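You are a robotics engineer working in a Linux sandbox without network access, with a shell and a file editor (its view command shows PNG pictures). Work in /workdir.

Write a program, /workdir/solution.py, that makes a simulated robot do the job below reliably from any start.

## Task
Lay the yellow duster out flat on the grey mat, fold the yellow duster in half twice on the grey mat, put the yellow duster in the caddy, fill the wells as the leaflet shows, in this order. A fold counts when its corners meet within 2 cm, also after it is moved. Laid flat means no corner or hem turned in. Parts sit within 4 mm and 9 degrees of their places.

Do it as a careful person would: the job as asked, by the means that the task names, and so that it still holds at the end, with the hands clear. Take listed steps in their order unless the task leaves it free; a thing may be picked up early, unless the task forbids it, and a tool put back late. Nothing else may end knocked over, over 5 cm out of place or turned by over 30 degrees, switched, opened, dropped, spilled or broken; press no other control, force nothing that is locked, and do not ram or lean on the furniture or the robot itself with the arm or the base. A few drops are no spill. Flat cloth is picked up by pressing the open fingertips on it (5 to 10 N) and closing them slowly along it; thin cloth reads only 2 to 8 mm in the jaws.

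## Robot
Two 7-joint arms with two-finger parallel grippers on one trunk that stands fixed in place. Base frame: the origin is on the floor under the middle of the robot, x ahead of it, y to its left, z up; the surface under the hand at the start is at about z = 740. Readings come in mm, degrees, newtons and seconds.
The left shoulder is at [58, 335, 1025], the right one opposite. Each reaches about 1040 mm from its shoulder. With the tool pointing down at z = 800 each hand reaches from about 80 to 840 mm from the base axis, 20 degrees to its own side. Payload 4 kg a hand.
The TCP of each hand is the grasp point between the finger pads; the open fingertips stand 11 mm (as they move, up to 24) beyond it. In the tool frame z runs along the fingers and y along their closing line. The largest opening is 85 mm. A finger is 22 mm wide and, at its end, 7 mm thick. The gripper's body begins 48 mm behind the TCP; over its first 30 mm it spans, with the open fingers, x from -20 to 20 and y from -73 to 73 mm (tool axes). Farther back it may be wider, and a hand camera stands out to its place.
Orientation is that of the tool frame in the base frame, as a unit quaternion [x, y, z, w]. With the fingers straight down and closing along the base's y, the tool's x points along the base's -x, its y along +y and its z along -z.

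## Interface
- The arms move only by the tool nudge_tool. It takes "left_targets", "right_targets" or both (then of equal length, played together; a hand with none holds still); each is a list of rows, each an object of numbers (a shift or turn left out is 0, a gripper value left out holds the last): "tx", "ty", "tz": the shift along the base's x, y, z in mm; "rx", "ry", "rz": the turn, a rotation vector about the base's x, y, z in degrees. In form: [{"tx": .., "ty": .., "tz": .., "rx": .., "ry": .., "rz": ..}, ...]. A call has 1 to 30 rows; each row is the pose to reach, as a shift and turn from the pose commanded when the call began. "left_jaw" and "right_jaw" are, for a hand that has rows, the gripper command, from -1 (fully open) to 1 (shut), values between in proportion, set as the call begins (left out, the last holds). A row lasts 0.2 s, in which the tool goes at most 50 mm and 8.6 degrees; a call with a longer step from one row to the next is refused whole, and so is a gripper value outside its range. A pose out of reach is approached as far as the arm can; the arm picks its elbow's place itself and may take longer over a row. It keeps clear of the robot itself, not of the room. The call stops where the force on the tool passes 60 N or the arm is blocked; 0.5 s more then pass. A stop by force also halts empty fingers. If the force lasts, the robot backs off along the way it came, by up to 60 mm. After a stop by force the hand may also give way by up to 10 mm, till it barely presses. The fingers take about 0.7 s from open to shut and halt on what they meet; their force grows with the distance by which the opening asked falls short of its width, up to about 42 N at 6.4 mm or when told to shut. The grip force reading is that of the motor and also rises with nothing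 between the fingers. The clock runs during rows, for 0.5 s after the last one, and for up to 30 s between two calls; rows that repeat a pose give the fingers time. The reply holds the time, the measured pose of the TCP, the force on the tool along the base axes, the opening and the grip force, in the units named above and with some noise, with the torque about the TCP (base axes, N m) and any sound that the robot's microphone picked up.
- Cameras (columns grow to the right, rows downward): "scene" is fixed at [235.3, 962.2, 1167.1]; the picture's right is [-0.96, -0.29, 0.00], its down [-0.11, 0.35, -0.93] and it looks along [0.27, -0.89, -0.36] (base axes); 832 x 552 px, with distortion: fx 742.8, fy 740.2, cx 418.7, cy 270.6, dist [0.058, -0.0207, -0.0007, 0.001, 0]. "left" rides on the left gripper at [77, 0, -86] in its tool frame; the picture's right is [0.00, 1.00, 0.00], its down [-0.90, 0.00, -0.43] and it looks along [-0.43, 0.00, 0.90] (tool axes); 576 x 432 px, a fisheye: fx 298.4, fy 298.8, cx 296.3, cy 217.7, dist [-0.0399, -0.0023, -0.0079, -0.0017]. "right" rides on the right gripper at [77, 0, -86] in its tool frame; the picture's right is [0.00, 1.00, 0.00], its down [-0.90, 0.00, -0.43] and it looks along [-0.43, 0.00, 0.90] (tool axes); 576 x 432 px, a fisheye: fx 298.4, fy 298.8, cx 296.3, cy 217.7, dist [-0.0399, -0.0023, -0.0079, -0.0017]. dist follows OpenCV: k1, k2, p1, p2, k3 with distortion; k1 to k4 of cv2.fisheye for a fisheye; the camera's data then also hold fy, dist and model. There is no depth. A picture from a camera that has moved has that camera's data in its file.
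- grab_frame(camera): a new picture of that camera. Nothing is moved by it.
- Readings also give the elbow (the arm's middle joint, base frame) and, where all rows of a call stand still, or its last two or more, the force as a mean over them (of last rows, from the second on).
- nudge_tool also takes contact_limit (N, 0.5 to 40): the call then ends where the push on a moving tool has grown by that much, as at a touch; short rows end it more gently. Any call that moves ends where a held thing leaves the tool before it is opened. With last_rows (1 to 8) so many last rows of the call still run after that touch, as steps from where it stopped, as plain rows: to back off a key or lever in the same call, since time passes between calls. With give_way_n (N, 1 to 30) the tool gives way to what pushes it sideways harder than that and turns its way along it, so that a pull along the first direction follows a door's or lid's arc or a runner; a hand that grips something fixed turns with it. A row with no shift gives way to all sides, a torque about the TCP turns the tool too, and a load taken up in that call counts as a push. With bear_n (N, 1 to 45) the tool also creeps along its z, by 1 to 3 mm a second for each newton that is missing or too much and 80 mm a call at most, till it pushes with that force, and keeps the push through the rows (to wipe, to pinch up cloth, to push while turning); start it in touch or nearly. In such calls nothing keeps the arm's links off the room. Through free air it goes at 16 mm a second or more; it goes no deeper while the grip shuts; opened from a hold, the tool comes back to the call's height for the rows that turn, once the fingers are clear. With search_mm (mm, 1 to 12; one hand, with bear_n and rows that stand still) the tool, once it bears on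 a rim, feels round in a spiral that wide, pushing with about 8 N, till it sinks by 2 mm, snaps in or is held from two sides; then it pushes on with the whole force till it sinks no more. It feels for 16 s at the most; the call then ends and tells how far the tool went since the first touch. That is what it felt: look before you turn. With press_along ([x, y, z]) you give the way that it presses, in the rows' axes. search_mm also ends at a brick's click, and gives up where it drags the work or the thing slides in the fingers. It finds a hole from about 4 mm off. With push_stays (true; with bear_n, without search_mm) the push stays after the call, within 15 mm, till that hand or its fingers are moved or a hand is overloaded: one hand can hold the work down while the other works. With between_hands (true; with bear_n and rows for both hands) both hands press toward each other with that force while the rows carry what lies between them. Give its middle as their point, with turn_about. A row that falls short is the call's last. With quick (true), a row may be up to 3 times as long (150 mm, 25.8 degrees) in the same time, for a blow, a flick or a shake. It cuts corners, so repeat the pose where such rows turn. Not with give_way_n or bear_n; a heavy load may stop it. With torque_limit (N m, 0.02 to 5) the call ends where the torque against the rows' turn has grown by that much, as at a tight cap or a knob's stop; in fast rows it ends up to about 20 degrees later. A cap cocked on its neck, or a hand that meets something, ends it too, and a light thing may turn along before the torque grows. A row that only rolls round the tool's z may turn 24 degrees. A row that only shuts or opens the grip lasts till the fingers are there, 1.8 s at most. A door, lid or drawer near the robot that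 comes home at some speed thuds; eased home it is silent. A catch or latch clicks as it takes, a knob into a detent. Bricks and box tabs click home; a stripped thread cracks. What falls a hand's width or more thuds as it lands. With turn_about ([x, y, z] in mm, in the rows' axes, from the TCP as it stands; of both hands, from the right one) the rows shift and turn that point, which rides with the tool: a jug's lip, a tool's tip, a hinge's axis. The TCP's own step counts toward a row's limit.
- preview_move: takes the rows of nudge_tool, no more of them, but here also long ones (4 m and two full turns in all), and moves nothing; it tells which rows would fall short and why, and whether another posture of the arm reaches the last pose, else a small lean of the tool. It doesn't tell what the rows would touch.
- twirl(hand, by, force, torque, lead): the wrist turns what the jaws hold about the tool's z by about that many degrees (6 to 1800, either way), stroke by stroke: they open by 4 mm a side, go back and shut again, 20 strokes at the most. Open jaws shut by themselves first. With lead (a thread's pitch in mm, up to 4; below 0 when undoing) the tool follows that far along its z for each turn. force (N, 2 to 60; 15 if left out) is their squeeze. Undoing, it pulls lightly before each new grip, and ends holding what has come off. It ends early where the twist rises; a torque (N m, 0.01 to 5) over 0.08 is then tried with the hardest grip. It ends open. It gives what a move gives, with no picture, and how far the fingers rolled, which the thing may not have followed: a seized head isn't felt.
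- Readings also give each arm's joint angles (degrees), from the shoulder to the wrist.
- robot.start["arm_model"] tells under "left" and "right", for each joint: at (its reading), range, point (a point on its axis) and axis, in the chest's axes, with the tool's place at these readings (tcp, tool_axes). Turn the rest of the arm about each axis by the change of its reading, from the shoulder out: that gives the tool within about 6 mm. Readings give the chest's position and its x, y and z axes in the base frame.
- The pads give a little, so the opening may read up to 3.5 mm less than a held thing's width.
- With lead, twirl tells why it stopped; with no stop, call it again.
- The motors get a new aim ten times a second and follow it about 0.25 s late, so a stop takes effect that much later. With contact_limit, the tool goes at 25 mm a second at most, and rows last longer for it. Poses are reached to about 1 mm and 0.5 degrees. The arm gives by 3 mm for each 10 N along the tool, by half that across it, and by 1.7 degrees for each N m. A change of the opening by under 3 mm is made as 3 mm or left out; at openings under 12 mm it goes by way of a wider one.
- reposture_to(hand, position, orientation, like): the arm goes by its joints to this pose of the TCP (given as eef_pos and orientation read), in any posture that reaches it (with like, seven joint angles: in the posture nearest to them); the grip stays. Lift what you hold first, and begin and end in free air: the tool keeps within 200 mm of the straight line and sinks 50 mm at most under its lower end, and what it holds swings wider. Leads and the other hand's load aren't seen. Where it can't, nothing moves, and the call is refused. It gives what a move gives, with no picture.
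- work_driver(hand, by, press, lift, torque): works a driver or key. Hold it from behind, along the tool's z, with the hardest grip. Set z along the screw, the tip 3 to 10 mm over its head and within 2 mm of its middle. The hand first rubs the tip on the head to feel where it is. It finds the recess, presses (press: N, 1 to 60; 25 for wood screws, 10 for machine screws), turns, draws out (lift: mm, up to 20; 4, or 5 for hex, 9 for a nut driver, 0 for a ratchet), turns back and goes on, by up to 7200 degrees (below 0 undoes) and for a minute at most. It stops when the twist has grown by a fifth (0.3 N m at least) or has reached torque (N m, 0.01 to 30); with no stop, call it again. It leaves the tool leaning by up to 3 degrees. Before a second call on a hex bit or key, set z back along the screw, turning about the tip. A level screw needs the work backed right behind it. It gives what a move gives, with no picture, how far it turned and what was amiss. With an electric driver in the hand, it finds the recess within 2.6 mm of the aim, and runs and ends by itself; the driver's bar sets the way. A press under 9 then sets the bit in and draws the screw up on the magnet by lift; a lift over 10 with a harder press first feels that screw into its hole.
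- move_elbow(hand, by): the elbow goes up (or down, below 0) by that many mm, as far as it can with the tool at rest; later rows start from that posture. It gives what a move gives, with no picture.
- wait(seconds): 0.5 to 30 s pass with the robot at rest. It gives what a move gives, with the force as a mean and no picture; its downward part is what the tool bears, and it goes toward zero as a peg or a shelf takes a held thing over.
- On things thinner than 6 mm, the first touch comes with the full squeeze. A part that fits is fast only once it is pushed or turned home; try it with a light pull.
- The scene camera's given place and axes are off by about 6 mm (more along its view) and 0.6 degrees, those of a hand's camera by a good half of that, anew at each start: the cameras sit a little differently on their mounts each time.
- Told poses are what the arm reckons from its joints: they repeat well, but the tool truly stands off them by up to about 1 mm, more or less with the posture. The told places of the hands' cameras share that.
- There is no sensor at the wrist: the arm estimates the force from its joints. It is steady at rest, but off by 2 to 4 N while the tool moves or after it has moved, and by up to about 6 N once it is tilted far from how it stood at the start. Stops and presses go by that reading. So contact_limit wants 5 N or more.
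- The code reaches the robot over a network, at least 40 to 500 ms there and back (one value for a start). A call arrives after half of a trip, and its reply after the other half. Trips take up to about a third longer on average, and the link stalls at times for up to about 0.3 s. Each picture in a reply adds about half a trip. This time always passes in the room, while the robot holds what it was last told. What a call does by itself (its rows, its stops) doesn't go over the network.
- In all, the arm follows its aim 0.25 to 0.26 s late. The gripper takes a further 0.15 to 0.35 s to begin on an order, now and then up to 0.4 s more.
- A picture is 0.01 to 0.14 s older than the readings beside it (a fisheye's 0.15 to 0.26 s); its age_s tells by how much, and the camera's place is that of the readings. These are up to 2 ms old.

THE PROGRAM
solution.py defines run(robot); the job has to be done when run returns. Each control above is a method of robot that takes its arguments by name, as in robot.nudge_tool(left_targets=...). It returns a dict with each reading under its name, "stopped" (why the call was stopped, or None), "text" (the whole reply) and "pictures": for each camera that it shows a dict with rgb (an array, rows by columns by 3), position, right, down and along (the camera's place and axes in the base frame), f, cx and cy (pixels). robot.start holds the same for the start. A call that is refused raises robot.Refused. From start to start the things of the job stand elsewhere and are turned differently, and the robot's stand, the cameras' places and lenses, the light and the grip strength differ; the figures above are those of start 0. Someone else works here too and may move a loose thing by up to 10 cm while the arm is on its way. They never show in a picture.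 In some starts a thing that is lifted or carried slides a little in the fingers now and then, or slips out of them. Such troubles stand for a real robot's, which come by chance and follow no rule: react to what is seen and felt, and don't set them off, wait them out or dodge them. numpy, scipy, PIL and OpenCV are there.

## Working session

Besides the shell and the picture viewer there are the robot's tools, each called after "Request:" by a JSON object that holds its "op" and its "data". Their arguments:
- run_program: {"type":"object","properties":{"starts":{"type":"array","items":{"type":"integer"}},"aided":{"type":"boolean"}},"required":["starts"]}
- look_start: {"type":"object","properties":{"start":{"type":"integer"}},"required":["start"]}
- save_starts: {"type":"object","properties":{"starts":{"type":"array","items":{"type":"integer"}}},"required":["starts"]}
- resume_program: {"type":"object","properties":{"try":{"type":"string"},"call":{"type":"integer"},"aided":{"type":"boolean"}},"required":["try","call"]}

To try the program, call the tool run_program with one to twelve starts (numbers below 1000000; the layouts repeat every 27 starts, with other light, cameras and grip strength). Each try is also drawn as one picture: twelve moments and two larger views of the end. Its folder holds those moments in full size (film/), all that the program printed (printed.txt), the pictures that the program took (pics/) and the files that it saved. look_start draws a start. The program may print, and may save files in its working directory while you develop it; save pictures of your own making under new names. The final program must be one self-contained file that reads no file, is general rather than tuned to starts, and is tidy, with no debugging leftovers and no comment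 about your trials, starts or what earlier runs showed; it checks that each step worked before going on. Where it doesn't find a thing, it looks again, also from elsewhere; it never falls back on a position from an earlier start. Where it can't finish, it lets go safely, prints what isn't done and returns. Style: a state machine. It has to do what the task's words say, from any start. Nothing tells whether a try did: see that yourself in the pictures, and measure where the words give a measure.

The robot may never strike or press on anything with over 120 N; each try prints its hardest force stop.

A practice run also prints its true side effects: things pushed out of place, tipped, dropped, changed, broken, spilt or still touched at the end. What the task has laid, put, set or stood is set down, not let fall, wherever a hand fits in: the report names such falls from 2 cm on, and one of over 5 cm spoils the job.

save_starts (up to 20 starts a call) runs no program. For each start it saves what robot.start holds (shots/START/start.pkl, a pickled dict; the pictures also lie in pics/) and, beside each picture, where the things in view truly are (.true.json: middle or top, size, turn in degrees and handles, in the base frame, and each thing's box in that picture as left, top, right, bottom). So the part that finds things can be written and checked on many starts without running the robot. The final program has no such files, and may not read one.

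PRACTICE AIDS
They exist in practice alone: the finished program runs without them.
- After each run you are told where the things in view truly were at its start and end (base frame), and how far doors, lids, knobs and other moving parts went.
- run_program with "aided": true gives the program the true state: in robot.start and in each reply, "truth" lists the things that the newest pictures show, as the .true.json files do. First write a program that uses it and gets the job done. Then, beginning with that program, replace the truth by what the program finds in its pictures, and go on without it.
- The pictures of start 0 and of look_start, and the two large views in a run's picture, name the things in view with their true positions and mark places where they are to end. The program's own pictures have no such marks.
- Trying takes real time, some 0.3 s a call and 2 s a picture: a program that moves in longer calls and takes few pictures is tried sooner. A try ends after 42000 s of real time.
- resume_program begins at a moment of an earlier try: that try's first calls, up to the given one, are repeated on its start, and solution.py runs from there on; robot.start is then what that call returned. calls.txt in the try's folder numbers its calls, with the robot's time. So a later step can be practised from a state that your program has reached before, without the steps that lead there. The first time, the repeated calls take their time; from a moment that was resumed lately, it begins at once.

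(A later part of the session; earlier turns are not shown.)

```bash
cd /workdir; cat src/a_geometry.py src/b_robot.py
```

```text
"""Lay out and fold the duster, put it in the caddy, then fill the caddy's wells.

Units are mm, degrees and newtons, in the robot's base frame unless a Frame is named.
A pose is a pair: the place of the TCP and the tool's rotation matrix.
"""
import itertools
import time
from dataclasses import dataclass

import cv2
import numpy as np
from scipy.ndimage import gaussian_filter1d
from scipy.optimize import least_squares
from scipy.spatial.transform import Rotation

LEFT, RIGHT = HANDS = ("left", "right")
OTHER = {LEFT: RIGHT, RIGHT: LEFT}
UP = np.array([0.0, 0.0, 1.0])
FINGERS_DOWN = np.diag([-1.0, 1.0, -1.0])
TABLE_Z = 740.0


class Setback(Exception):
    """A step did not have the result it should have."""


# ---------------------------------------------------------------- geometry

def norm(v):
    return np.linalg.norm(v, axis=-1)


def unit(v):
    v = np.asarray(v, float)
    return v / np.maximum(norm(v), 1e-9)[..., None]


def level(v):
    return np.asarray(v, float) * [1, 1, 0]


def wrap(angle, low=-180.0):
    return (angle - low) % 360 + low


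def heading(v):
    return np.degrees(np.arctan2(v[1], v[0]))


def toward(angle):
    return np.array([np.cos(np.radians(angle)), np.sin(np.radians(angle)), 0.0])


def turn(rotvec):
    """Rotation matrix of a rotation vector in degrees."""
    return cv2.Rodrigues(np.radians(np.asarray(rotvec, float)))[0]


def rotvec(matrix):
    return Rotation.from_matrix(matrix).as_rotvec(degrees=True)


def attitude(yaw, lean=(0.0, 0.0, 0.0)):
    """Tool rotation: yaw about the vertical, then the fingers lean along a level vector of degrees."""
    return turn(np.cross(lean, UP)) @ turn(UP * yaw) @ FINGERS_DOWN


def yaw_and_lean(tool):
    lean = unit(level(tool[:, 2])) * np.degrees(np.arccos(np.clip(-tool[2, 2], -1, 1)))
    return heading(-(turn(np.cross(UP, lean)) @ tool)[:, 0]), lean


def raised(pose, by):
    return pose[0] + UP * by, pose[1]


def at_least(pose, z):
    return raised(pose, max(z - pose[0][2], 0))


class Frame:
    """A level frame on the table."""

    def __init__(self, origin, yaw):
        self.origin, self.yaw = np.array(origin, float), float(yaw)
        self.ex, self.ey = toward(yaw), toward(yaw + 90)
        self.axes = np.array([self.ex, self.ey, UP])

    def at(self, x, y, z=0.0):
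        return self.origin + x * self.ex + y * self.ey + z * UP

    def world(self, points):
        return self.origin + np.asarray(points, float) @ self.axes

    def local(self, points):
        return (np.asarray(points, float) - self.origin) @ self.axes.T

    def tool(self, yaw, lean_x=0.0, lean_y=0.0):
        return attitude(self.yaw + yaw, lean_x * self.ex + lean_y * self.ey)
# ---------------------------------------------------------------- gripper and cameras

CAMERA_AT = np.array([77.0, 0.0, -86.0])
CAMERA_AXES = turn([0, -25.5, 0]) @ turn([0, 0, 90])
CLEAR_SIGHT = np.array([-0.26, 0.0, 0.966])
TABLE_TINT = np.array([-0.41, -0.05])


def tip_length(opening):
    """How far the fingertips stand beyond the TCP."""
    return np.interp(opening, [0, 25, 35, 45, 60, 85], [24.2, 24, 23.1, 22, 18.8, 11])


def tips_on(point, tool, opening):
    """The pose that has the fingertips' lowest edge at the point."""
    return point - tool[:, 2] * tip_length(opening) + tool[:, 0] * np.clip(8 * tool[2, 0], -1, 1) * 11, tool


def tips_at(point, tool, opening=0.0):
    """The pose that has the middle between the fingertips at the point."""
    return point - tool[:, 2] * tip_length(opening), tool


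def finger_boxes(opening):
    """The fingers, their links and the palm as boxes in the tool frame: lowest and highest corner."""
    pad, tip = opening / 2, tip_length(opening)
    side = np.array([[[-11, pad, tip - 9], [11, pad + 7, tip]],
                     [[-11, pad, tip - 37], [11, pad + 14, tip - 9]],
                     [[-20, min(pad, 22), -48], [20, pad + 13, tip - 36]],
                     [[-14, pad, -48], [14, min(pad + 36, 73), tip - 36]],
                     [[-14, pad, -48], [14, min(pad + 54, 73), tip - 54]]])
    return np.concatenate([side, side * [1, -1, 1], [[[-20, -73, -92], [20, 73, -48]]]])


class Camera:
    """What has been learnt about a hand's camera: its mount error and its colour cast."""

    def __init__(self):
        self.mount, self.gains = np.zeros(6), np.ones(3, np.float32)

    def balance(self, views):
        """Set the gains so that the table, the greenest wide thing in view, gets its proper tint."""
        tints = np.concatenate([view.tint[view.clear & (view.rgb[..., 1] > 60)][::7] for view in views])
        green = np.array([np.percentile(tints[:, 0], 6), TABLE_TINT[1]])
        for radius in (0.2, 0.12, 0.08, 0.08):
            green = np.median(tints[norm(tints - green) < radius], axis=0)
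        self.gains[::2] *= np.exp(TABLE_TINT - green)
        for view in views:
            view.develop()


class View:
    """A picture of a hand's camera, with the pose and the opening of that hand."""

    def __init__(self, picture, camera, pose, opening):
        self.raw, self.camera, self.opening = picture["rgb"], camera, opening
        self.focal = np.array([picture["f"], picture["fy"]])
        self.centre = np.array([picture["cx"], picture["cy"]])
        self.dist = np.array(picture["dist"], float)
        u, _, vt = np.linalg.svd(np.array([picture[k] for k in ("right", "down", "along")]).T + pose[1] @ CAMERA_AXES / 2)
        self.told_place, self.told_axes = (picture["position"] + pose[0] + pose[1] @ CAMERA_AT) / 2, u @ vt
        tool = self.told_axes @ CAMERA_AXES.T
        self.pose = self.told_place - tool @ CAMERA_AT, tool
        self.develop()

    def develop(self):
        """Balanced colours, their tint (logs of red and blue over green) and the pixels clear of the hand."""
        self.rgb = (np.float32(self.raw) + 8) * self.camera.gains - 8
        logs = np.log(cv2.GaussianBlur(self.rgb, (0, 0), 0.8) + 8)
        self.tint = logs[..., ::2] - logs[..., 1:2]
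        hidden = np.full(self.rgb.shape[:2], 1, np.uint8)
        cv2.circle(hidden, tuple(int(v) for v in self.centre), int(self.focal[0] * 0.97), 0, -1)
        for box in finger_boxes(self.opening):
            corners = self.pose[0] + np.array(list(itertools.product(*box.T))) @ self.pose[1].T
            cv2.fillConvexPoly(hidden, cv2.convexHull(np.int32(self.project(corners))), 1)
        hidden[:2] = hidden[-2:] = 1
        self.clear = cv2.dilate(hidden, np.ones((7, 7), np.uint8)) == 0

    def placed(self, mount=None):
        mount = self.camera.mount if mount is None else mount
        return self.told_place + self.told_axes @ mount[:3], self.told_axes @ turn(mount[3:])

    def bent(self, angle):
        k, a2 = self.dist, angle * angle
        return angle * (1 + a2 * (k[0] + a2 * (k[1] + a2 * (k[2] + a2 * k[3]))))

    def project(self, points):
        place, axes = self.placed()
        q = (np.asarray(points, float) - place) @ axes
        radius = np.hypot(q[..., 0], q[..., 1]) + 1e-9
        angle = np.arctan2(radius, q[..., 2])
        spread = np.where(angle < 1.25, self.bent(angle), angle) / radius
        return q[..., :2] * spread[..., None] * self.focal + self.centre

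    def rays(self, pixels, mount=None):
        q = (np.asarray(pixels, float) - self.centre) / self.focal
        radius = norm(q) + 1e-9
        angle = radius.copy()
        for _ in range(6):
            angle += radius - self.bent(angle)
        place, axes = self.placed(mount)
        rays = np.concatenate([q * (np.sin(angle) / radius)[..., None], np.cos(angle)[..., None]], -1)
        return place, rays @ axes.T

    def ground(self, pixels, z, mount=None):
        """Where the pixels' rays meet the level z."""
        place, rays = self.rays(pixels, mount)
        return place + rays * ((z - place[2]) / np.minimum(rays[..., 2], -1e-3))[..., None]

    def sample(self, points, *images):
        """For each image its values at the pixels of the points; zero outside the picture."""
        pixels = np.float32(self.project(points))
        grid = pixels.reshape(len(pixels), -1, 2)
        return [cv2.remap(np.float32(image), grid, None, cv2.INTER_LINEAR).reshape(pixels.shape[:-1] + image.shape[2:])
                for image in images]


# ---------------------------------------------------------------- arms

TRAVEL_Z, VAULT_Z = TABLE_Z + 140, TABLE_Z + 230


class Arm:
    """Closed-form joint angles of an arm, to judge reach and to choose a posture."""

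    def __init__(self, start, hand):
        model = start["arm_model"][hand]
        points, axes = np.array(model["point"], float), unit(model["axis"])
        tcp, self.tool = np.array(model["tcp"], float), np.array(model["tool_axes"], float).T
        for i in range(6, -1, -1):
            back = turn(-axes[i] * model["at"][i])
            points[i:], tcp = (points[i:] - points[i]) @ back.T + points[i], back @ (tcp - points[i]) + points[i]
            axes[i:], self.tool = axes[i:] @ back.T, back @ self.tool
        self.signs, self.ranges = np.sign(axes.sum(1)), np.array(model["range"], float)
        self.shoulder = points[1] + start["chest position"]
        self.upper, self.fore, self.hand = np.diff([*points[1::2, 2], tcp[2]])

    def reach(self, pose):
        """From the shoulder to the wrist."""
        return pose[0] - self.hand * pose[1][:, 2] - self.shoulder

    def limbs(self, pose):
        """The upper arm, the forearm and the hand as vectors, with the elbow up."""
        reach = self.reach(pose)
        way, span = unit(reach), np.clip(norm(reach), 150, self.upper + self.fore - 0.1)
        along = (self.upper ** 2 + span ** 2 - self.fore ** 2) / (2 * span)
        upper = way * along + unit(UP - way * way[2]) * np.sqrt(self.upper ** 2 - along ** 2)
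        return np.array([upper, way * span - upper, pose[1][:, 2] * self.hand])

    def spine(self, pose):
        """Points along the arm's middle, down to the gripper."""
        return self.shoulder + np.cumsum(np.repeat(self.limbs(pose) / 12, 12, axis=0), axis=0)[:-6]

    def joints(self, pose):
        angles, frame = [], np.eye(3)
        for limb in self.limbs(pose):
            x, y, z = frame.T @ unit(limb)
            swing, bend = np.degrees([np.arctan2(y, x), np.arccos(np.clip(z, -1, 1))])
            if len(angles) == 4 and abs(swing) > 90:
                swing, bend = wrap(swing + 180), -bend
            frame = frame @ turn(UP * swing) @ turn([0, bend, 0])
            angles += [swing, bend]
        return np.array(angles + [heading((frame.T @ pose[1] @ self.tool.T)[:, 0])]) * self.signs

    def slack(self, pose):
        """Degrees left to the nearest limit; a stretched arm counts as one."""
        joints = self.joints(pose)
        return min(np.min(joints - self.ranges[:, 0]), np.min(self.ranges[:, 1] - joints), joints[3] - 20)

    def round_shoulder(self, path):
        """The path, bent outward where the wrist would come too near to the shoulder."""
        reaches = level([self.reach(pose) for pose in path])
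        outward = np.maximum(min(*norm(reaches[[0, -1]]), 300) - norm(reaches), 0)
        return [(place + by, tool) for (place, tool), by in zip(path, unit(reaches) * outward[:, None])]

    def wound_yaw(self, pose, joints=None):
        """The pose's yaw, counted on through whole turns as the wrist has to make them."""
        cut = heading(self.reach(pose))
        if joints is not None:
            angles = np.array(joints) * self.signs
            cut -= angles[6] + angles[4] * np.cos(np.radians(angles[5]))
        return wrap(yaw_and_lean(pose[1])[0], cut)


class Rig:
    """The robot, with its latest readings and moves given as poses."""

    def __init__(self, robot):
        self.robot, self.reading = robot, robot.start
        self.arms = {hand: Arm(robot.start, hand) for hand in HANDS}
        self.cameras = {hand: Camera() for hand in HANDS}

    def call(self, control, **arguments):
        try:
            self.reading = getattr(self.robot, control)(**arguments)
        except self.robot.Refused as refusal:
            raise Setback(f"{control} was refused: {refusal}") from None
        return self.reading["stopped"]

    def pose(self, hand):
        return (np.array(self.reading[hand + "_eef_pos"], float),
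                Rotation.from_quat(self.reading[hand + "_orientation"]).as_matrix())

    def opening(self, hand):
        return self.reading[hand + "_width"]

    def squeeze(self, hand):
        return self.reading[hand + "_grip_force"]

    def force(self, hand):
        return np.array(self.reading[hand + "_wrist_force"], float)

    def view(self, hand, picture):
        return View(picture, self.cameras[hand], self.pose(hand), self.opening(hand))

    def look(self, hand):
        time.sleep(0.4)
        return self.view(hand, self.robot.grab_frame(camera=hand)["pictures"][hand])

    def rows(self, hand, path):
        place, tool = self.pose(hand)
        rows, last = [], np.zeros(3)
        for point, rotation in path:
            spin = rotvec(rotation @ tool.T)
            last = spin - 360 * unit(spin) if norm(spin) > 90 and spin @ last < 0 else spin
            rows.append(dict(zip(("tx", "ty", "tz", "rx", "ry", "rz"), map(float, [*(point - place), *last]))))
        return rows

    def nudge(self, rows, jaws=None, **options):
        options.update({hand + "_targets": rows[hand] for hand in rows})
        options.update({hand + "_jaw": float(np.clip(1 - opening / 42.5, -1, 1)) for hand, opening in (jaws or {}).items()})
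        return self.call("nudge_tool", **options)

    def hold(self, hands, jaws=None, rows=1, **options):
        return self.nudge({hand: [{"tz": 0.0}] * rows for hand in hands}, jaws, **options)

    def paths(self, goals, step, swing, unwind):
        """Poses in small steps through each hand's goals, all hands reaching theirs together."""
        def state(hand, pose, last_yaw):
            yaw, lean = yaw_and_lean(pose[1])
            return np.r_[pose[0], lean, self.arms[hand].wound_yaw(pose) if unwind else wrap(yaw, last_yaw - 180)]

        def poses(hand, way, count):
            straight = [(s[:3], attitude(s[6], s[3:6])) for s in now[hand] + np.outer(np.arange(count + 1) / count, way)]
            return self.arms[hand].round_shoulder(straight) if unwind else straight

        def rows_needed(hand, way):
            path = poses(hand, way, 8)
            return 8 * max(max(norm(b[0] - a[0]) / step, norm(rotvec(b[1] @ a[1].T)) / swing) for a, b in zip(path, path[1:]))

        goals = {hand: goal if isinstance(goal, list) else [goal] for hand, goal in goals.items()}
        now, paths = {}, {hand: [] for hand in goals}
        for hand in goals:
            now[hand] = state(hand, self.pose(hand), 0)
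            now[hand][6] = self.arms[hand].wound_yaw(self.pose(hand), self.reading[hand + "_joint angles"])
        for leg in zip(*goals.values()):
            ways = {hand: state(hand, pose, now[hand][6]) - now[hand] for hand, pose in zip(goals, leg)}
            count = int(max(rows_needed(hand, way) for hand, way in ways.items())) + 1
            for hand, way in ways.items():
                paths[hand] += poses(hand, way, count)[1:]
                now[hand] = now[hand] + way
        return paths

    def miss(self, hand, pose):
        place, tool = self.pose(hand)
        return max(norm(place - pose[0]), 2 * norm(rotvec(tool @ pose[1].T)))

    def move(self, goals, jaws=None, step=40.0, swing=7.5, unwind=False, **options):
        """Move through the goals. Returns why the robot stopped, if it did."""
        paths = self.paths(goals, step, swing, unwind)
        for first in range(0, len(next(iter(paths.values()))), 30):
            parts = {hand: path[first:first + 30] for hand, path in paths.items()}
            stopped = self.nudge({hand: self.rows(hand, part) for hand, part in parts.items()}, jaws, **options)
            if stopped:
                return stopped
            jaws = None
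            if "bear_n" not in options and any(self.miss(hand, part[-1]) > 4 for hand, part in parts.items()):
                rest = self.paths({hand: part[-1] for hand, part in parts.items()}, step, swing, False)
                stopped = self.nudge({hand: self.rows(hand, path[:30]) for hand, path in rest.items()}, **options)
                if stopped or any(self.miss(hand, part[-1]) > 8 for hand, part in parts.items()):
                    return stopped or "out of reach"
        return None

    def shift(self, shifts, **options):
        return self.move({hand: (self.pose(hand)[0] + by, self.pose(hand)[1]) for hand, by in shifts.items()}, **options)

    def repose(self, hand, pose):
        """Go to the pose by the joints, into the posture with the elbow up."""
        return self.call("reposture_to", hand=hand, position=pose[0].tolist(), like=self.arms[hand].joints(pose).tolist(),
                         orientation=Rotation.from_matrix(pose[1]).as_quat().tolist())

    def go(self, goals, **options):
        stopped = self.move(goals, **options)
        if stopped:
            raise Setback(f"a move was stopped: {stopped}")

    def fly(self, goals, jaws=None, height=TRAVEL_Z, near=8):
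        """Go through free air, up, across and down, until the hands are that near to the goals."""
        legs = {hand: [at_least(self.pose(hand), height), at_least(goal, height), goal] for hand, goal in goals.items()}
        stopped = self.move(legs, jaws, step=45, swing=8, unwind=True)
        astray = [hand for hand, goal in goals.items() if self.miss(hand, goal) > near]
        if stopped and astray and "left the tool" not in stopped:
            for hand in astray:
                self.vault(hand, goals[hand])
            stopped = self.move(goals, jaws)
        if stopped and any(self.miss(hand, goal) > near for hand, goal in goals.items()):
            raise Setback(f"a move was stopped: {stopped}")

    def vault(self, hand, goal):
        """Go over the goal by the joints, high above everything."""
        self.move({hand: at_least(self.pose(hand), VAULT_Z)})
        self.repose(hand, self.roomy(hand, [at_least(goal, VAULT_Z - less) for less in (0, 30, 60)], lambda pose: [pose]))

    def room(self, hand, pose, other=None):
        """The arm's slack at the pose. Nearness to the other arm, if its pose is given, counts as a limit."""
        slack = self.arms[hand].slack(pose)
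        if other is None:
            return slack
        gap = norm(self.arms[hand].spine(pose)[:, None] - self.arms[OTHER[hand]].spine(other)).min()
        return min(slack, (gap - 100) / 3)

    def roomy(self, hand, choices, poses_of, slack=4.0, other=None):
        """The first choice whose poses leave the arm that much room, else the one that leaves most."""
        def least(choice):
            return min(self.room(hand, pose, other) for pose in poses_of(choice))

        for choice in choices:
            if least(choice) >= slack:
                return choice
        return max(choices, key=least)

    def viewpoint(self, hand, target, yaw, distance, lean=(0.0, 0.0, 0.0)):
        """A pose in easy reach from which the camera has the target clear of the fingers."""
        outward = unit(level(target - self.arms[hand].shoulder))
        tools = [attitude(yaw + twist, lean + extra * outward) for extra, twist in
                 sorted(itertools.product(range(-20, 50, 5), range(-45, 46, 15)), key=lambda o: 3 * abs(o[0]) + abs(o[1]))]
        poses = [(target - tool @ (distance * CLEAR_SIGHT + CAMERA_AT), tool) for tool in tools]
        return self.roomy(hand, poses, lambda pose: [pose], 15)

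    def look_at(self, hand, target, yaw, distance, lean=(0.0, 0.0, 0.0)):
        self.fly({hand: self.viewpoint(hand, target, yaw, distance, lean)}, near=40)
        return self.look(hand)
```

```bash
cd /workdir; cat src/y_job.py src/j_fill.py src/i_plan.py
```

```text
# ---------------------------------------------------------------- the state machine

MOST_STATES, MOST_SETBACKS, MOST_REPEATS = 200, 20, 4


class Job(DusterSteps, BottleSteps):
    """Each state is a method that returns the next one, or raises a Setback."""

    def __init__(self, robot):
        self.rig = ClothHands(robot)
        self.survey_views = [self.rig.view(hand, robot.start["pictures"][hand]) for hand in HANDS]
        self.mat = self.duster = self.caddy = self.leaflet = None
        self.flat = self.stowed = False
        self.stretches = self.folds = self.tugs = 0
        self.held = self.grasp = self.goal = self.roll = None
        self.bottles, self.brought, self.filled, self.failed, self.phantoms = {}, set(), [], [], []

    def balance(self, views):
        for camera in self.rig.cameras.values():
            camera.balance([view for view in views if view.camera is camera])

    def survey(self):
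        """Find the mat, and calibrate both hands' cameras on it."""
        rig, views = self.rig, self.survey_views
        self.balance(views)
        mat = guess_mat(views)
        if mat is None:
            return self.look_around
        rig.repose(LEFT, rig.viewpoint(LEFT, mat.at(0, 330), 130, 330))
        rig.repose(RIGHT, rig.viewpoint(RIGHT, mat.origin, 150, 380))
        views = views + [rig.look(RIGHT), rig.look_at(RIGHT, mat.at(0, -30), 310, 350)]
        rig.fly({RIGHT: parking(mat, RIGHT)})
        views += [rig.look_at(LEFT, mat.origin, yaw, distance) for yaw, distance in ((230, 380), (60, 340))]
        self.balance(views)
        self.mat = fit_mat(views, mat, list(rig.cameras.values()))
        self.park(LEFT)
        return self.find_duster

    def look_around(self):
        """Look at the table from other places, each hand on its own side."""
        for hand in HANDS:
            spot = np.array([CHANCE.uniform(400, 650), SIGN[hand] * CHANCE.uniform(150, 300), TABLE_Z])
            self.rig.repose(hand, self.rig.viewpoint(hand, spot, 180 - SIGN[hand] * 70, 450))
            self.survey_views.append(self.rig.look(hand))
        if guess_mat(self.survey_views) is None:
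            raise Setback("the mat was not found")
        return self.survey

    def recovery(self):
        return self.recover_bottle if self.stowed else self.recover_duster if self.mat else self.look_around

    def finish(self):
        """Put down whatever is still held, take the hands clear, and tell what is not done."""
        try:
            if self.mat:
                self.put_down()
                self.park(*HANDS)
        except Setback as setback:
            print(f"finish: {setback}")
        steps = {"lay the duster flat": self.flat, "fold it once": self.folds > 0, "fold it twice": self.folds > 1,
                 "put it in the caddy": self.stowed, **{f"put the {kind.name} in its well": kind in self.filled for kind in KINDS}}
        undone = [step for step, done in steps.items() if not done]
        print("Not done: " + "; ".join(undone) if undone else "All done.")

    def run(self):
        state, setbacks = self.survey, []
        for _ in range(MOST_STATES):
            try:
                state = state()
            except Setback as setback:
                setbacks.append(f"{state.__name__}: {setback}")
                print(setbacks[-1])
                hopeless = len(setbacks) > MOST_SETBACKS or setbacks.count(setbacks[-1]) > MOST_REPEATS
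                state = None if hopeless else self.recovery()
            if state is None:
                break
        self.finish()


def run(robot):
    Job(robot).run()
# ---------------------------------------------------------------- filling the wells

SEEN = 0.2
SQUEEZE = 6.5


def carried(bottle, pose, new_pose):
    """The bottle in the hand after that has gone from one pose to another."""
    spin = new_pose[1] @ pose[1].T
    return Bottle(bottle.kind, np.r_[new_pose[0] + spin @ (bottle.middle - pose[0]), spin @ bottle.axis])


class BottleSteps:
    """The states that bring the bottles into their wells. The left hand does all of it."""

    def see(self, target, yaw, distance, lean=(0.0, 0.0, 0.0)):
        self.rig.fly({LEFT: self.rig.viewpoint(LEFT, target, yaw, distance, lean)}, {LEFT: 85}, CARRY_Z, near=40)
        return Evidence(self.rig.look(LEFT))

    def see_caddy(self):
        """Find the caddy left of the mat, from more places if need be."""
        views, guess = [], self.caddy or Frame(self.mat.at(0, 320), self.mat.yaw)
        for yaw, distance in ((110, 330), (250, 330), (180, 420)):
            views.append(self.see(guess.origin, yaw, distance))
            caddy, score = fit_caddy(views, guesses_round(guess, 140, 30, 4000), self.unfilled())
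            if score > 0.27:
                self.caddy = caddy
                return views
        raise Setback("the caddy was not found")

    def see_wells(self):
        """Look at the wells from close above, to place the caddy exactly and to know which bottles sit in them."""
        for _ in range(2):
            view = self.see(self.caddy.at(100, 0), 90, 210)
            caddy, score = fit_caddy([view], guesses_round(self.caddy, 6, 3, 200), self.unfilled())
            self.note("wells", round(score, 2), self.caddy.local(caddy.at(100, 0)).round(1))
            if score > 0.27:
                self.caddy = caddy
                self.filled = [kind for kind in self.brought if shows_cap(self.in_well(kind), view)]
                return
            self.see_caddy()
        raise Setback("the wells were not found")

    def unfilled(self):
        return [kind for kind in KINDS if kind not in self.filled]

    def in_well(self, kind):
        return Bottle.standing(kind, self.caddy.world(well_place(kind) - UP * CADDY_DEPTH))

    def others(self, kind):
        return [self.in_well(other) if other in self.filled else self.bottles[other]
                for other in KINDS if other != kind and (other in self.filled or other in self.bottles)]

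    def find_bottles(self):
        """Find the bottles that are still out: left of the caddy, else anywhere round it, on it and on the mat."""
        views = self.see_caddy()
        self.see_wells()
        caddy, phantoms = self.caddy, self.phantoms
        self.bottles, self.phantoms = {}, []
        beside = [(-90, 205, 90, 15), (110, 205, 90, 15), (110, 205, 270, -15), (-90, 205, 270, -15)]
        around = [(-90, 400, 270, 0), (110, 400, 270, 0), (90, 0, 200, 0), (-90, 0, 130, 0), (-90, -250, 90, 0), (110, -250, 90, 0)]
        for spots, ys, heights, least in ((beside, (105, 440), (13, 21, 29, 35), SEEN), (around, (-560, 620), (13, 21, 32, 43), 0.6 * SEEN)):
            lost = [kind for kind in self.unfilled()[::-1] if kind not in self.bottles]
            views += [self.see(caddy.at(x, y, -10), yaw, 300, lean * caddy.ey) for x, y, yaw, lean in spots if lost]
            for kind in lost:
                bottle = find_bottle(kind, views, caddy, ys, heights, self.others(kind) + [other for other in phantoms if other.kind == kind])
                self.note(kind.name, round(bottle.score, 2), bottle.guess.round(2))
                if bottle.score > least:
                    self.bottles[kind] = bottle
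        self.leaflet = fit_leaflet(views, guesses_round(Frame(caddy.at(240, 0), caddy.yaw), 130, 25, 3000))[0]
        return self.check_wells

    def planner(self, kind):
        return Planner(self.rig.arms[LEFT], self.mat, self.caddy, self.leaflet, self.others(kind))

    def fetch(self):
        """Look at the next bottle again from close by, and pick it up."""
        kind = self.unfilled()[0]
        if kind not in self.bottles:
            raise Setback(f"the {kind.name} was not found")
        bottle, well, planner = self.bottles[kind], self.in_well(kind), self.planner(kind)
        self.grasp, roll, self.goal, self.roll = planner.plan(bottle, well, self.failed)
        self.note(self.grasp.kind.name, self.grasp.height, self.grasp.angle, self.grasp.sees_foot, roll, self.goal.guess.round(1), self.roll, round(planner.cost))
        tool = self.grasp.pose(bottle, roll)[1]
        yaw, lean = yaw_and_lean(tool)
        views = [self.see(bottle.middle, yaw, distance, lean / 3 + side * level(tool[:, 1])) for side, distance in ((25, 250), (-5, 220))]
        seen = refit_bottle(bottle, views, self.caddy, self.others(kind))
        self.note("seen", round(seen.score, 2), (seen.guess - bottle.guess).round(2))
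        if seen.score < max(0.15, 0.65 * bottle.score * (seen.gap(bottle) > 4)):
            self.phantoms = [bottle]
            raise Setback(f"the {kind.name} is not where it was seen")
        self.bottles[kind] = seen
        if seen.gap(bottle) > 8:
            return self.fetch
        self.pick(seen, self.grasp.pose(seen, roll))
        return self.insert if self.goal is well else self.set_aside

    def pick(self, bottle, pose):
        """Come down gently with the fingers on both sides of the bottle, grip it and lift it."""
        rig, width = self.rig, 2 * bottle.kind.radius
        way = unit(UP - pose[1][:, 1] * pose[1][2, 1])
        above = pose[0] + way * (bottle.balls()[:, 2].max() + 44 - pose[0][2]), pose[1]
        rig.fly({LEFT: (np.r_[above[0][:2], TRAVEL_Z], pose[1])}, {LEFT: self.grasp.opening})
        rig.go({LEFT: above}, step=20)
        self.lower(pose, 4, 4)
        if rig.miss(LEFT, pose) > 7:
            raise Setback(f"the hand met something on its way to the {bottle.kind.name}")
        rig.hold([LEFT], {LEFT: width - SQUEEZE}, rows=2)
        place, tool = rig.pose(LEFT)
        centred = np.r_[bottle.middle - tool[:, 1] * ((bottle.middle - place) @ tool[:, 1]), unit(bottle.axis - tool[:, 1] * (bottle.axis @ tool[:, 1]))]
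        self.held = Bottle(bottle.kind, centred), (place, tool)
        self.check_hold()
        self.note("grip", rig.opening(LEFT), rig.squeeze(LEFT))
        rig.go({LEFT: [(place + way * 12, tool), (np.r_[place[:2], CARRY_Z], tool)]}, step=15)
        self.check_hold()

    def lower(self, pose, step, near):
        """Move gently until the hand is near the pose or really bears on something."""
        for _ in range(3):
            before = self.rig.pose(LEFT)[0]
            self.rig.move({LEFT: pose}, step=step, contact_limit=7)
            if self.rig.miss(LEFT, pose) < near or self.rig.force(LEFT)[2] > 6 or norm(self.rig.pose(LEFT)[0] - before) < 1:
                return

    def holds(self):
        return self.held is not None and abs(self.rig.opening(LEFT) - 2 * self.held[0].kind.radius + 0.8) < 3

    def check_hold(self):
        if not self.holds():
            raise Setback(f"the hand does not hold the {self.held[0].kind.name}")

    def in_hand(self):
        return carried(*self.held, self.rig.pose(LEFT))

    def carry_over(self, foot_z):
        """Bring the bottle over its goal, and see how it lies in the fingers. Returns the pose that puts it at the goal."""
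        rig, goal = self.rig, self.goal
        pose = self.grasp.pose(goal, self.roll)
        rig.fly({LEFT: raised(pose, foot_z - goal.at(0)[2])}, height=CARRY_Z)
        self.check_hold()
        self.peek_held()
        tool = turn(np.degrees(np.cross(carried(*self.held, pose).axis, goal.axis))) @ pose[1]
        return pose[0] + goal.at(0) - carried(*self.held, (pose[0], tool)).at(0), tool

    def peek_held(self):
        pass

    def let_go(self):
        rig = self.rig
        rig.hold([LEFT], {LEFT: self.grasp.opening}, rows=2)
        self.held = None
        place, tool = rig.pose(LEFT)
        rig.go({LEFT: [(place + UP * 40, tool), (np.r_[place[:2], TRAVEL_Z], tool)]}, step=15)

    def set_aside(self):
        """Put the bottle down on the mat, to take it with a better grasp."""
        rig, kind = self.rig, self.goal.kind
        pose = self.carry_over(self.goal.at(0)[2] + 25)
        rig.go({LEFT: raised(pose, 8)}, step=6)
        self.lower(raised(pose, -4), 1.2, 2)
        self.note("down", (self.in_hand().at(0) - self.goal.at(0)).round(1), rig.force(LEFT))
        self.bottles[kind] = Bottle(kind, self.goal.guess, SEEN)
        self.let_go()
        return self.fetch

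    def insert(self):
        """Lower the bottle into its well, feeling for it if it comes down on the rim."""
        rig, kind = self.rig, self.goal.kind
        self.brought.add(kind)
        del self.bottles[kind]
        pose = self.carry_over(CADDY_Z + 12)
        rig.go({LEFT: raised(pose, CADDY_DEPTH + 7)}, step=5)
        self.lower(raised(pose, -4), 1.5, 8)
        self.note("sunk", (self.in_hand().at(0) - self.goal.at(0)).round(1), rig.force(LEFT))
        if self.in_hand().at(0)[2] > CADDY_Z - 6:
            rig.hold([LEFT], rows=5, search_mm=7, **pressing(6))
            self.note("searched", (self.in_hand().at(0) - self.goal.at(0)).round(1))
        if self.in_hand().at(0)[2] > CADDY_Z - CADDY_DEPTH / 2:
            raise Setback(f"the {kind.name} did not go into its well")
        self.let_go()
        self.filled.append(kind)
        return self.check_wells

    def check_wells(self):
        self.see_wells()
        return self.fetch if self.unfilled() else None

    def recover_bottle(self):
        """Get the hand clear, put down what it still holds, and look for everything anew."""
        rig = self.rig
        self.failed += [self.grasp] if self.grasp else []
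        place, tool = rig.pose(LEFT)
        rig.move({LEFT: (np.r_[place[:2], max(place[2], CARRY_Z)], tool)}, step=12)
        if self.holds():
            planner = self.planner(self.grasp.kind)
            _, self.goal, self.roll = planner.best_goal(self.grasp, planner.waiting_places(self.grasp.kind))
            return self.set_aside
        self.held = self.grasp = None
        return self.find_bottles
# ---------------------------------------------------------------- planning how to move a bottle

FINGER_GAP, CARRY_Z = 3.5, TABLE_Z + 170
WRIST_BOXES = np.array([[[-58, -28, -125], [-28, 28, -73]], [[18, -26, -122], [104, 26, -72]],
                        [[-44, -44, -300], [44, 44, -88]], [[30, -50, -172], [84, 50, -120]]])
ROLLS = np.arange(-180, 180, 15)


@dataclass(frozen=True)
class Grasp:
    """The fingertips' height along a bottle, the fingers' angle to its axis, and whether the camera faces its foot."""
    kind: Kind
    height: float
    angle: float
    sees_foot: bool

    @property
    def opening(self):
        return 2 * (self.kind.radius + FINGER_GAP)

    def poses(self, bottle, rolls):
        """Places and tools, the hand being rolled round the bottle from straight above it."""
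        axis, (cos, sin, _) = bottle.axis, toward(self.angle)
        down = unit(axis * axis[2] - UP + [1e-6, 0, 0])
        inward = np.outer(np.cos(np.radians(rolls)), down) + np.outer(np.sin(np.radians(rolls)), np.cross(axis, down))
        x, z = (axis * sin + inward * cos) * (-1 if self.sees_foot else 1), inward * sin - axis * cos
        beyond = np.clip(self.kind.radius - 2.5 - 11 * abs(cos), 0, 10 * sin)
        return bottle.at(self.height) + inward * beyond - z * tip_length(2 * self.kind.radius), np.stack([x, np.cross(z, x), z], -1)

    def pose(self, bottle, roll):
        places, tools = self.poses(bottle, [roll])
        return places[0], tools[0]

    def cost(self):
        """Low for a long line of contact near the bottle's middle."""
        bottle, heights = Bottle.standing(self.kind, 0 * UP), np.arange(0.5, self.kind.shoulder)
        place, tool = self.pose(bottle, 0)
        x, _, z = ((bottle.at(heights) - place) @ tool).T
        held = heights[(np.abs(x) < 11) & (z < tip_length(2 * self.kind.radius))]
        if len(held) < 7:
            return np.inf
        return 0.6 * max(16 - len(held), 0) + 0.08 * abs(held.mean() - MIDDLE) + 5 * (self.angle < 70 and not self.sees_foot)


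class Planner:
    """Chooses grasps and places that the arm reaches and that keep the hand clear of everything else."""

    def __init__(self, arm, mat, caddy, leaflet, bottles):
        self.arm, self.mat, self.caddy, self.leaflet = arm, mat, caddy, leaflet
        rims = [caddy.world(rectangle(x, half, 7, z)[:, :3]) for x, half in ((0, CADDY_HALF), (BAY_X, BAY_HALF)) for z in (0, -15)]
        rims.append(leaflet.world(leaflet_edges(12)[:, :3]))
        self.balls = np.concatenate([np.pad(np.concatenate(rims), ((0, 0), (0, 1)))] + [bottle.balls() for bottle in bottles])

    def ground(self, points):
        """The height of what lies under the points."""
        x, y, _ = np.moveaxis(self.leaflet.local(points), -1, 0)
        slope = np.clip(x / LEAFLET_SLOPE[0], 0, 1) * LEAFLET_SLOPE[2] * (np.abs(y) < LEAFLET_HALF)
        over = is_over(self.caddy, BAY_HALF, points, BAY_X), is_over(self.caddy, CADDY_HALF, points), is_over(self.mat, MAT_HALF, points)
        return np.select(over, [CADDY_Z - CADDY_DEPTH + 5, CADDY_Z + 2, MAT_Z], TABLE_Z + slope)

    def clearance(self, places, tools, opening):
        """For each pose the least gap between the hand and anything else. The fingertips may come nearer to the ground."""
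        boxes = np.concatenate([finger_boxes(opening), WRIST_BOXES])
        corners = np.array([corner for box in boxes for corner in itertools.product(*box.T)])
        points = places[:, None] + corners @ tools.transpose(0, 2, 1)
        gaps = (points[..., 2] - self.ground(points) + 2.5 * (corners[:, 2] > 0)).min(1)
        balls = self.balls[norm(self.balls[:, :3] - places.mean(0)) < 220]
        for k in np.flatnonzero(gaps > -10):
            beyond = np.abs(((balls[:, :3] - places[k]) @ tools[k])[:, None] - boxes.mean(1)) - np.ptp(boxes, axis=1) / 2
            gaps[k] = np.min(norm(np.maximum(beyond, 0)) + np.minimum(beyond.max(-1), 0) - balls[:, 3:], initial=gaps[k])
        return gaps

    def reach_cost(self, place, tool):
        poses = (place, tool), (np.r_[place[:2], CARRY_Z], tool)
        slack = min(min(self.arm.slack(pose), (norm(level(self.arm.reach(pose))) - 200) / 4) for pose in poses)
        return np.inf if slack < 2 else 0.2 * max(20 - slack, 0)

    def best_roll(self, grasp, bottle):
        """The least cost of having the bottle so in the hand at its place, and the roll for it."""
        places, tools = grasp.poses(bottle, ROLLS)
        gaps = self.clearance(places, tools, grasp.opening)
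        costs = 2 * np.maximum(4 - gaps, 0) + 0.5 * np.maximum(2 - gaps, 0) ** 2 + 0.1 * np.maximum(12 - gaps, 0)
        costs += 12 * np.abs(tools[:, 2, 1]) + 6 * (1 + tools[:, 2, 2])
        best = np.inf, 0
        for k in np.argsort(costs):
            if costs[k] < min(best[0], 60):
                best = min(best, (costs[k] + self.reach_cost(places[k], tools[k]), ROLLS[k]))
        return best

    def waiting_places(self, kind):
        """Free places on the mat, standing or lying, from which the bottle is easy to take, each with its cost."""
        for x, y in itertools.product((-110, -30, 50), (90, 0)):
            spot = self.mat.at(x, y)
            back = level(self.arm.shoulder - spot)
            if 500 < norm(back) < 690 and norm(level(self.balls[:, :3] - spot)).min() > 70:
                yield Bottle.standing(kind, spot), 8
                yield from ((Bottle(kind, np.r_[spot + UP * kind.radius, toward(heading(back) + swing)]), 14) for swing in (0, -40, 40))

    def best_goal(self, grasp, goals, budget=np.inf):
        """Of places with their costs the cheapest for the grasp: its whole cost, the place and the roll there."""
        best = budget, None, 0
        for goal, detour in goals:
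            if detour < best[0]:
                cost, roll = self.best_roll(grasp, goal)
                best = min(best, (detour + cost, goal, roll), key=lambda choice: choice[0])
        return best

    def plan(self, bottle, well, failed):
        """The best way toward the well: a grasp, its roll here, the bottle's next place and the roll there."""
        kind, budget, best = bottle.kind, np.inf, None
        goals = [(well, 0), *self.waiting_places(kind)]
        grasps = [Grasp(kind, height, angle, sees_foot) for height in (12, 20, 30, 33, 36, 40)
                  for angle in (0, 15, 30, 40, 48, 60, 75, 90, 105, 120) for sees_foot in (True, False) if angle or sees_foot]
        for grasp in sorted(grasps, key=Grasp.cost):
            cost = grasp.cost() + 8 * sum(other.kind == kind and other.angle == grasp.angle for other in failed)
            here, roll = self.best_roll(grasp, bottle) if cost < budget else (np.inf, 0)
            if cost + here < budget:
                there, goal, next_roll = self.best_goal(grasp, goals, budget - cost - here)
                if goal:
                    budget, best = cost + here + there, (grasp, roll, goal, next_roll)
        self.cost = budget
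        if best is None:
            raise Setback(f"there is no way to take the {kind.name}")
        return best
```

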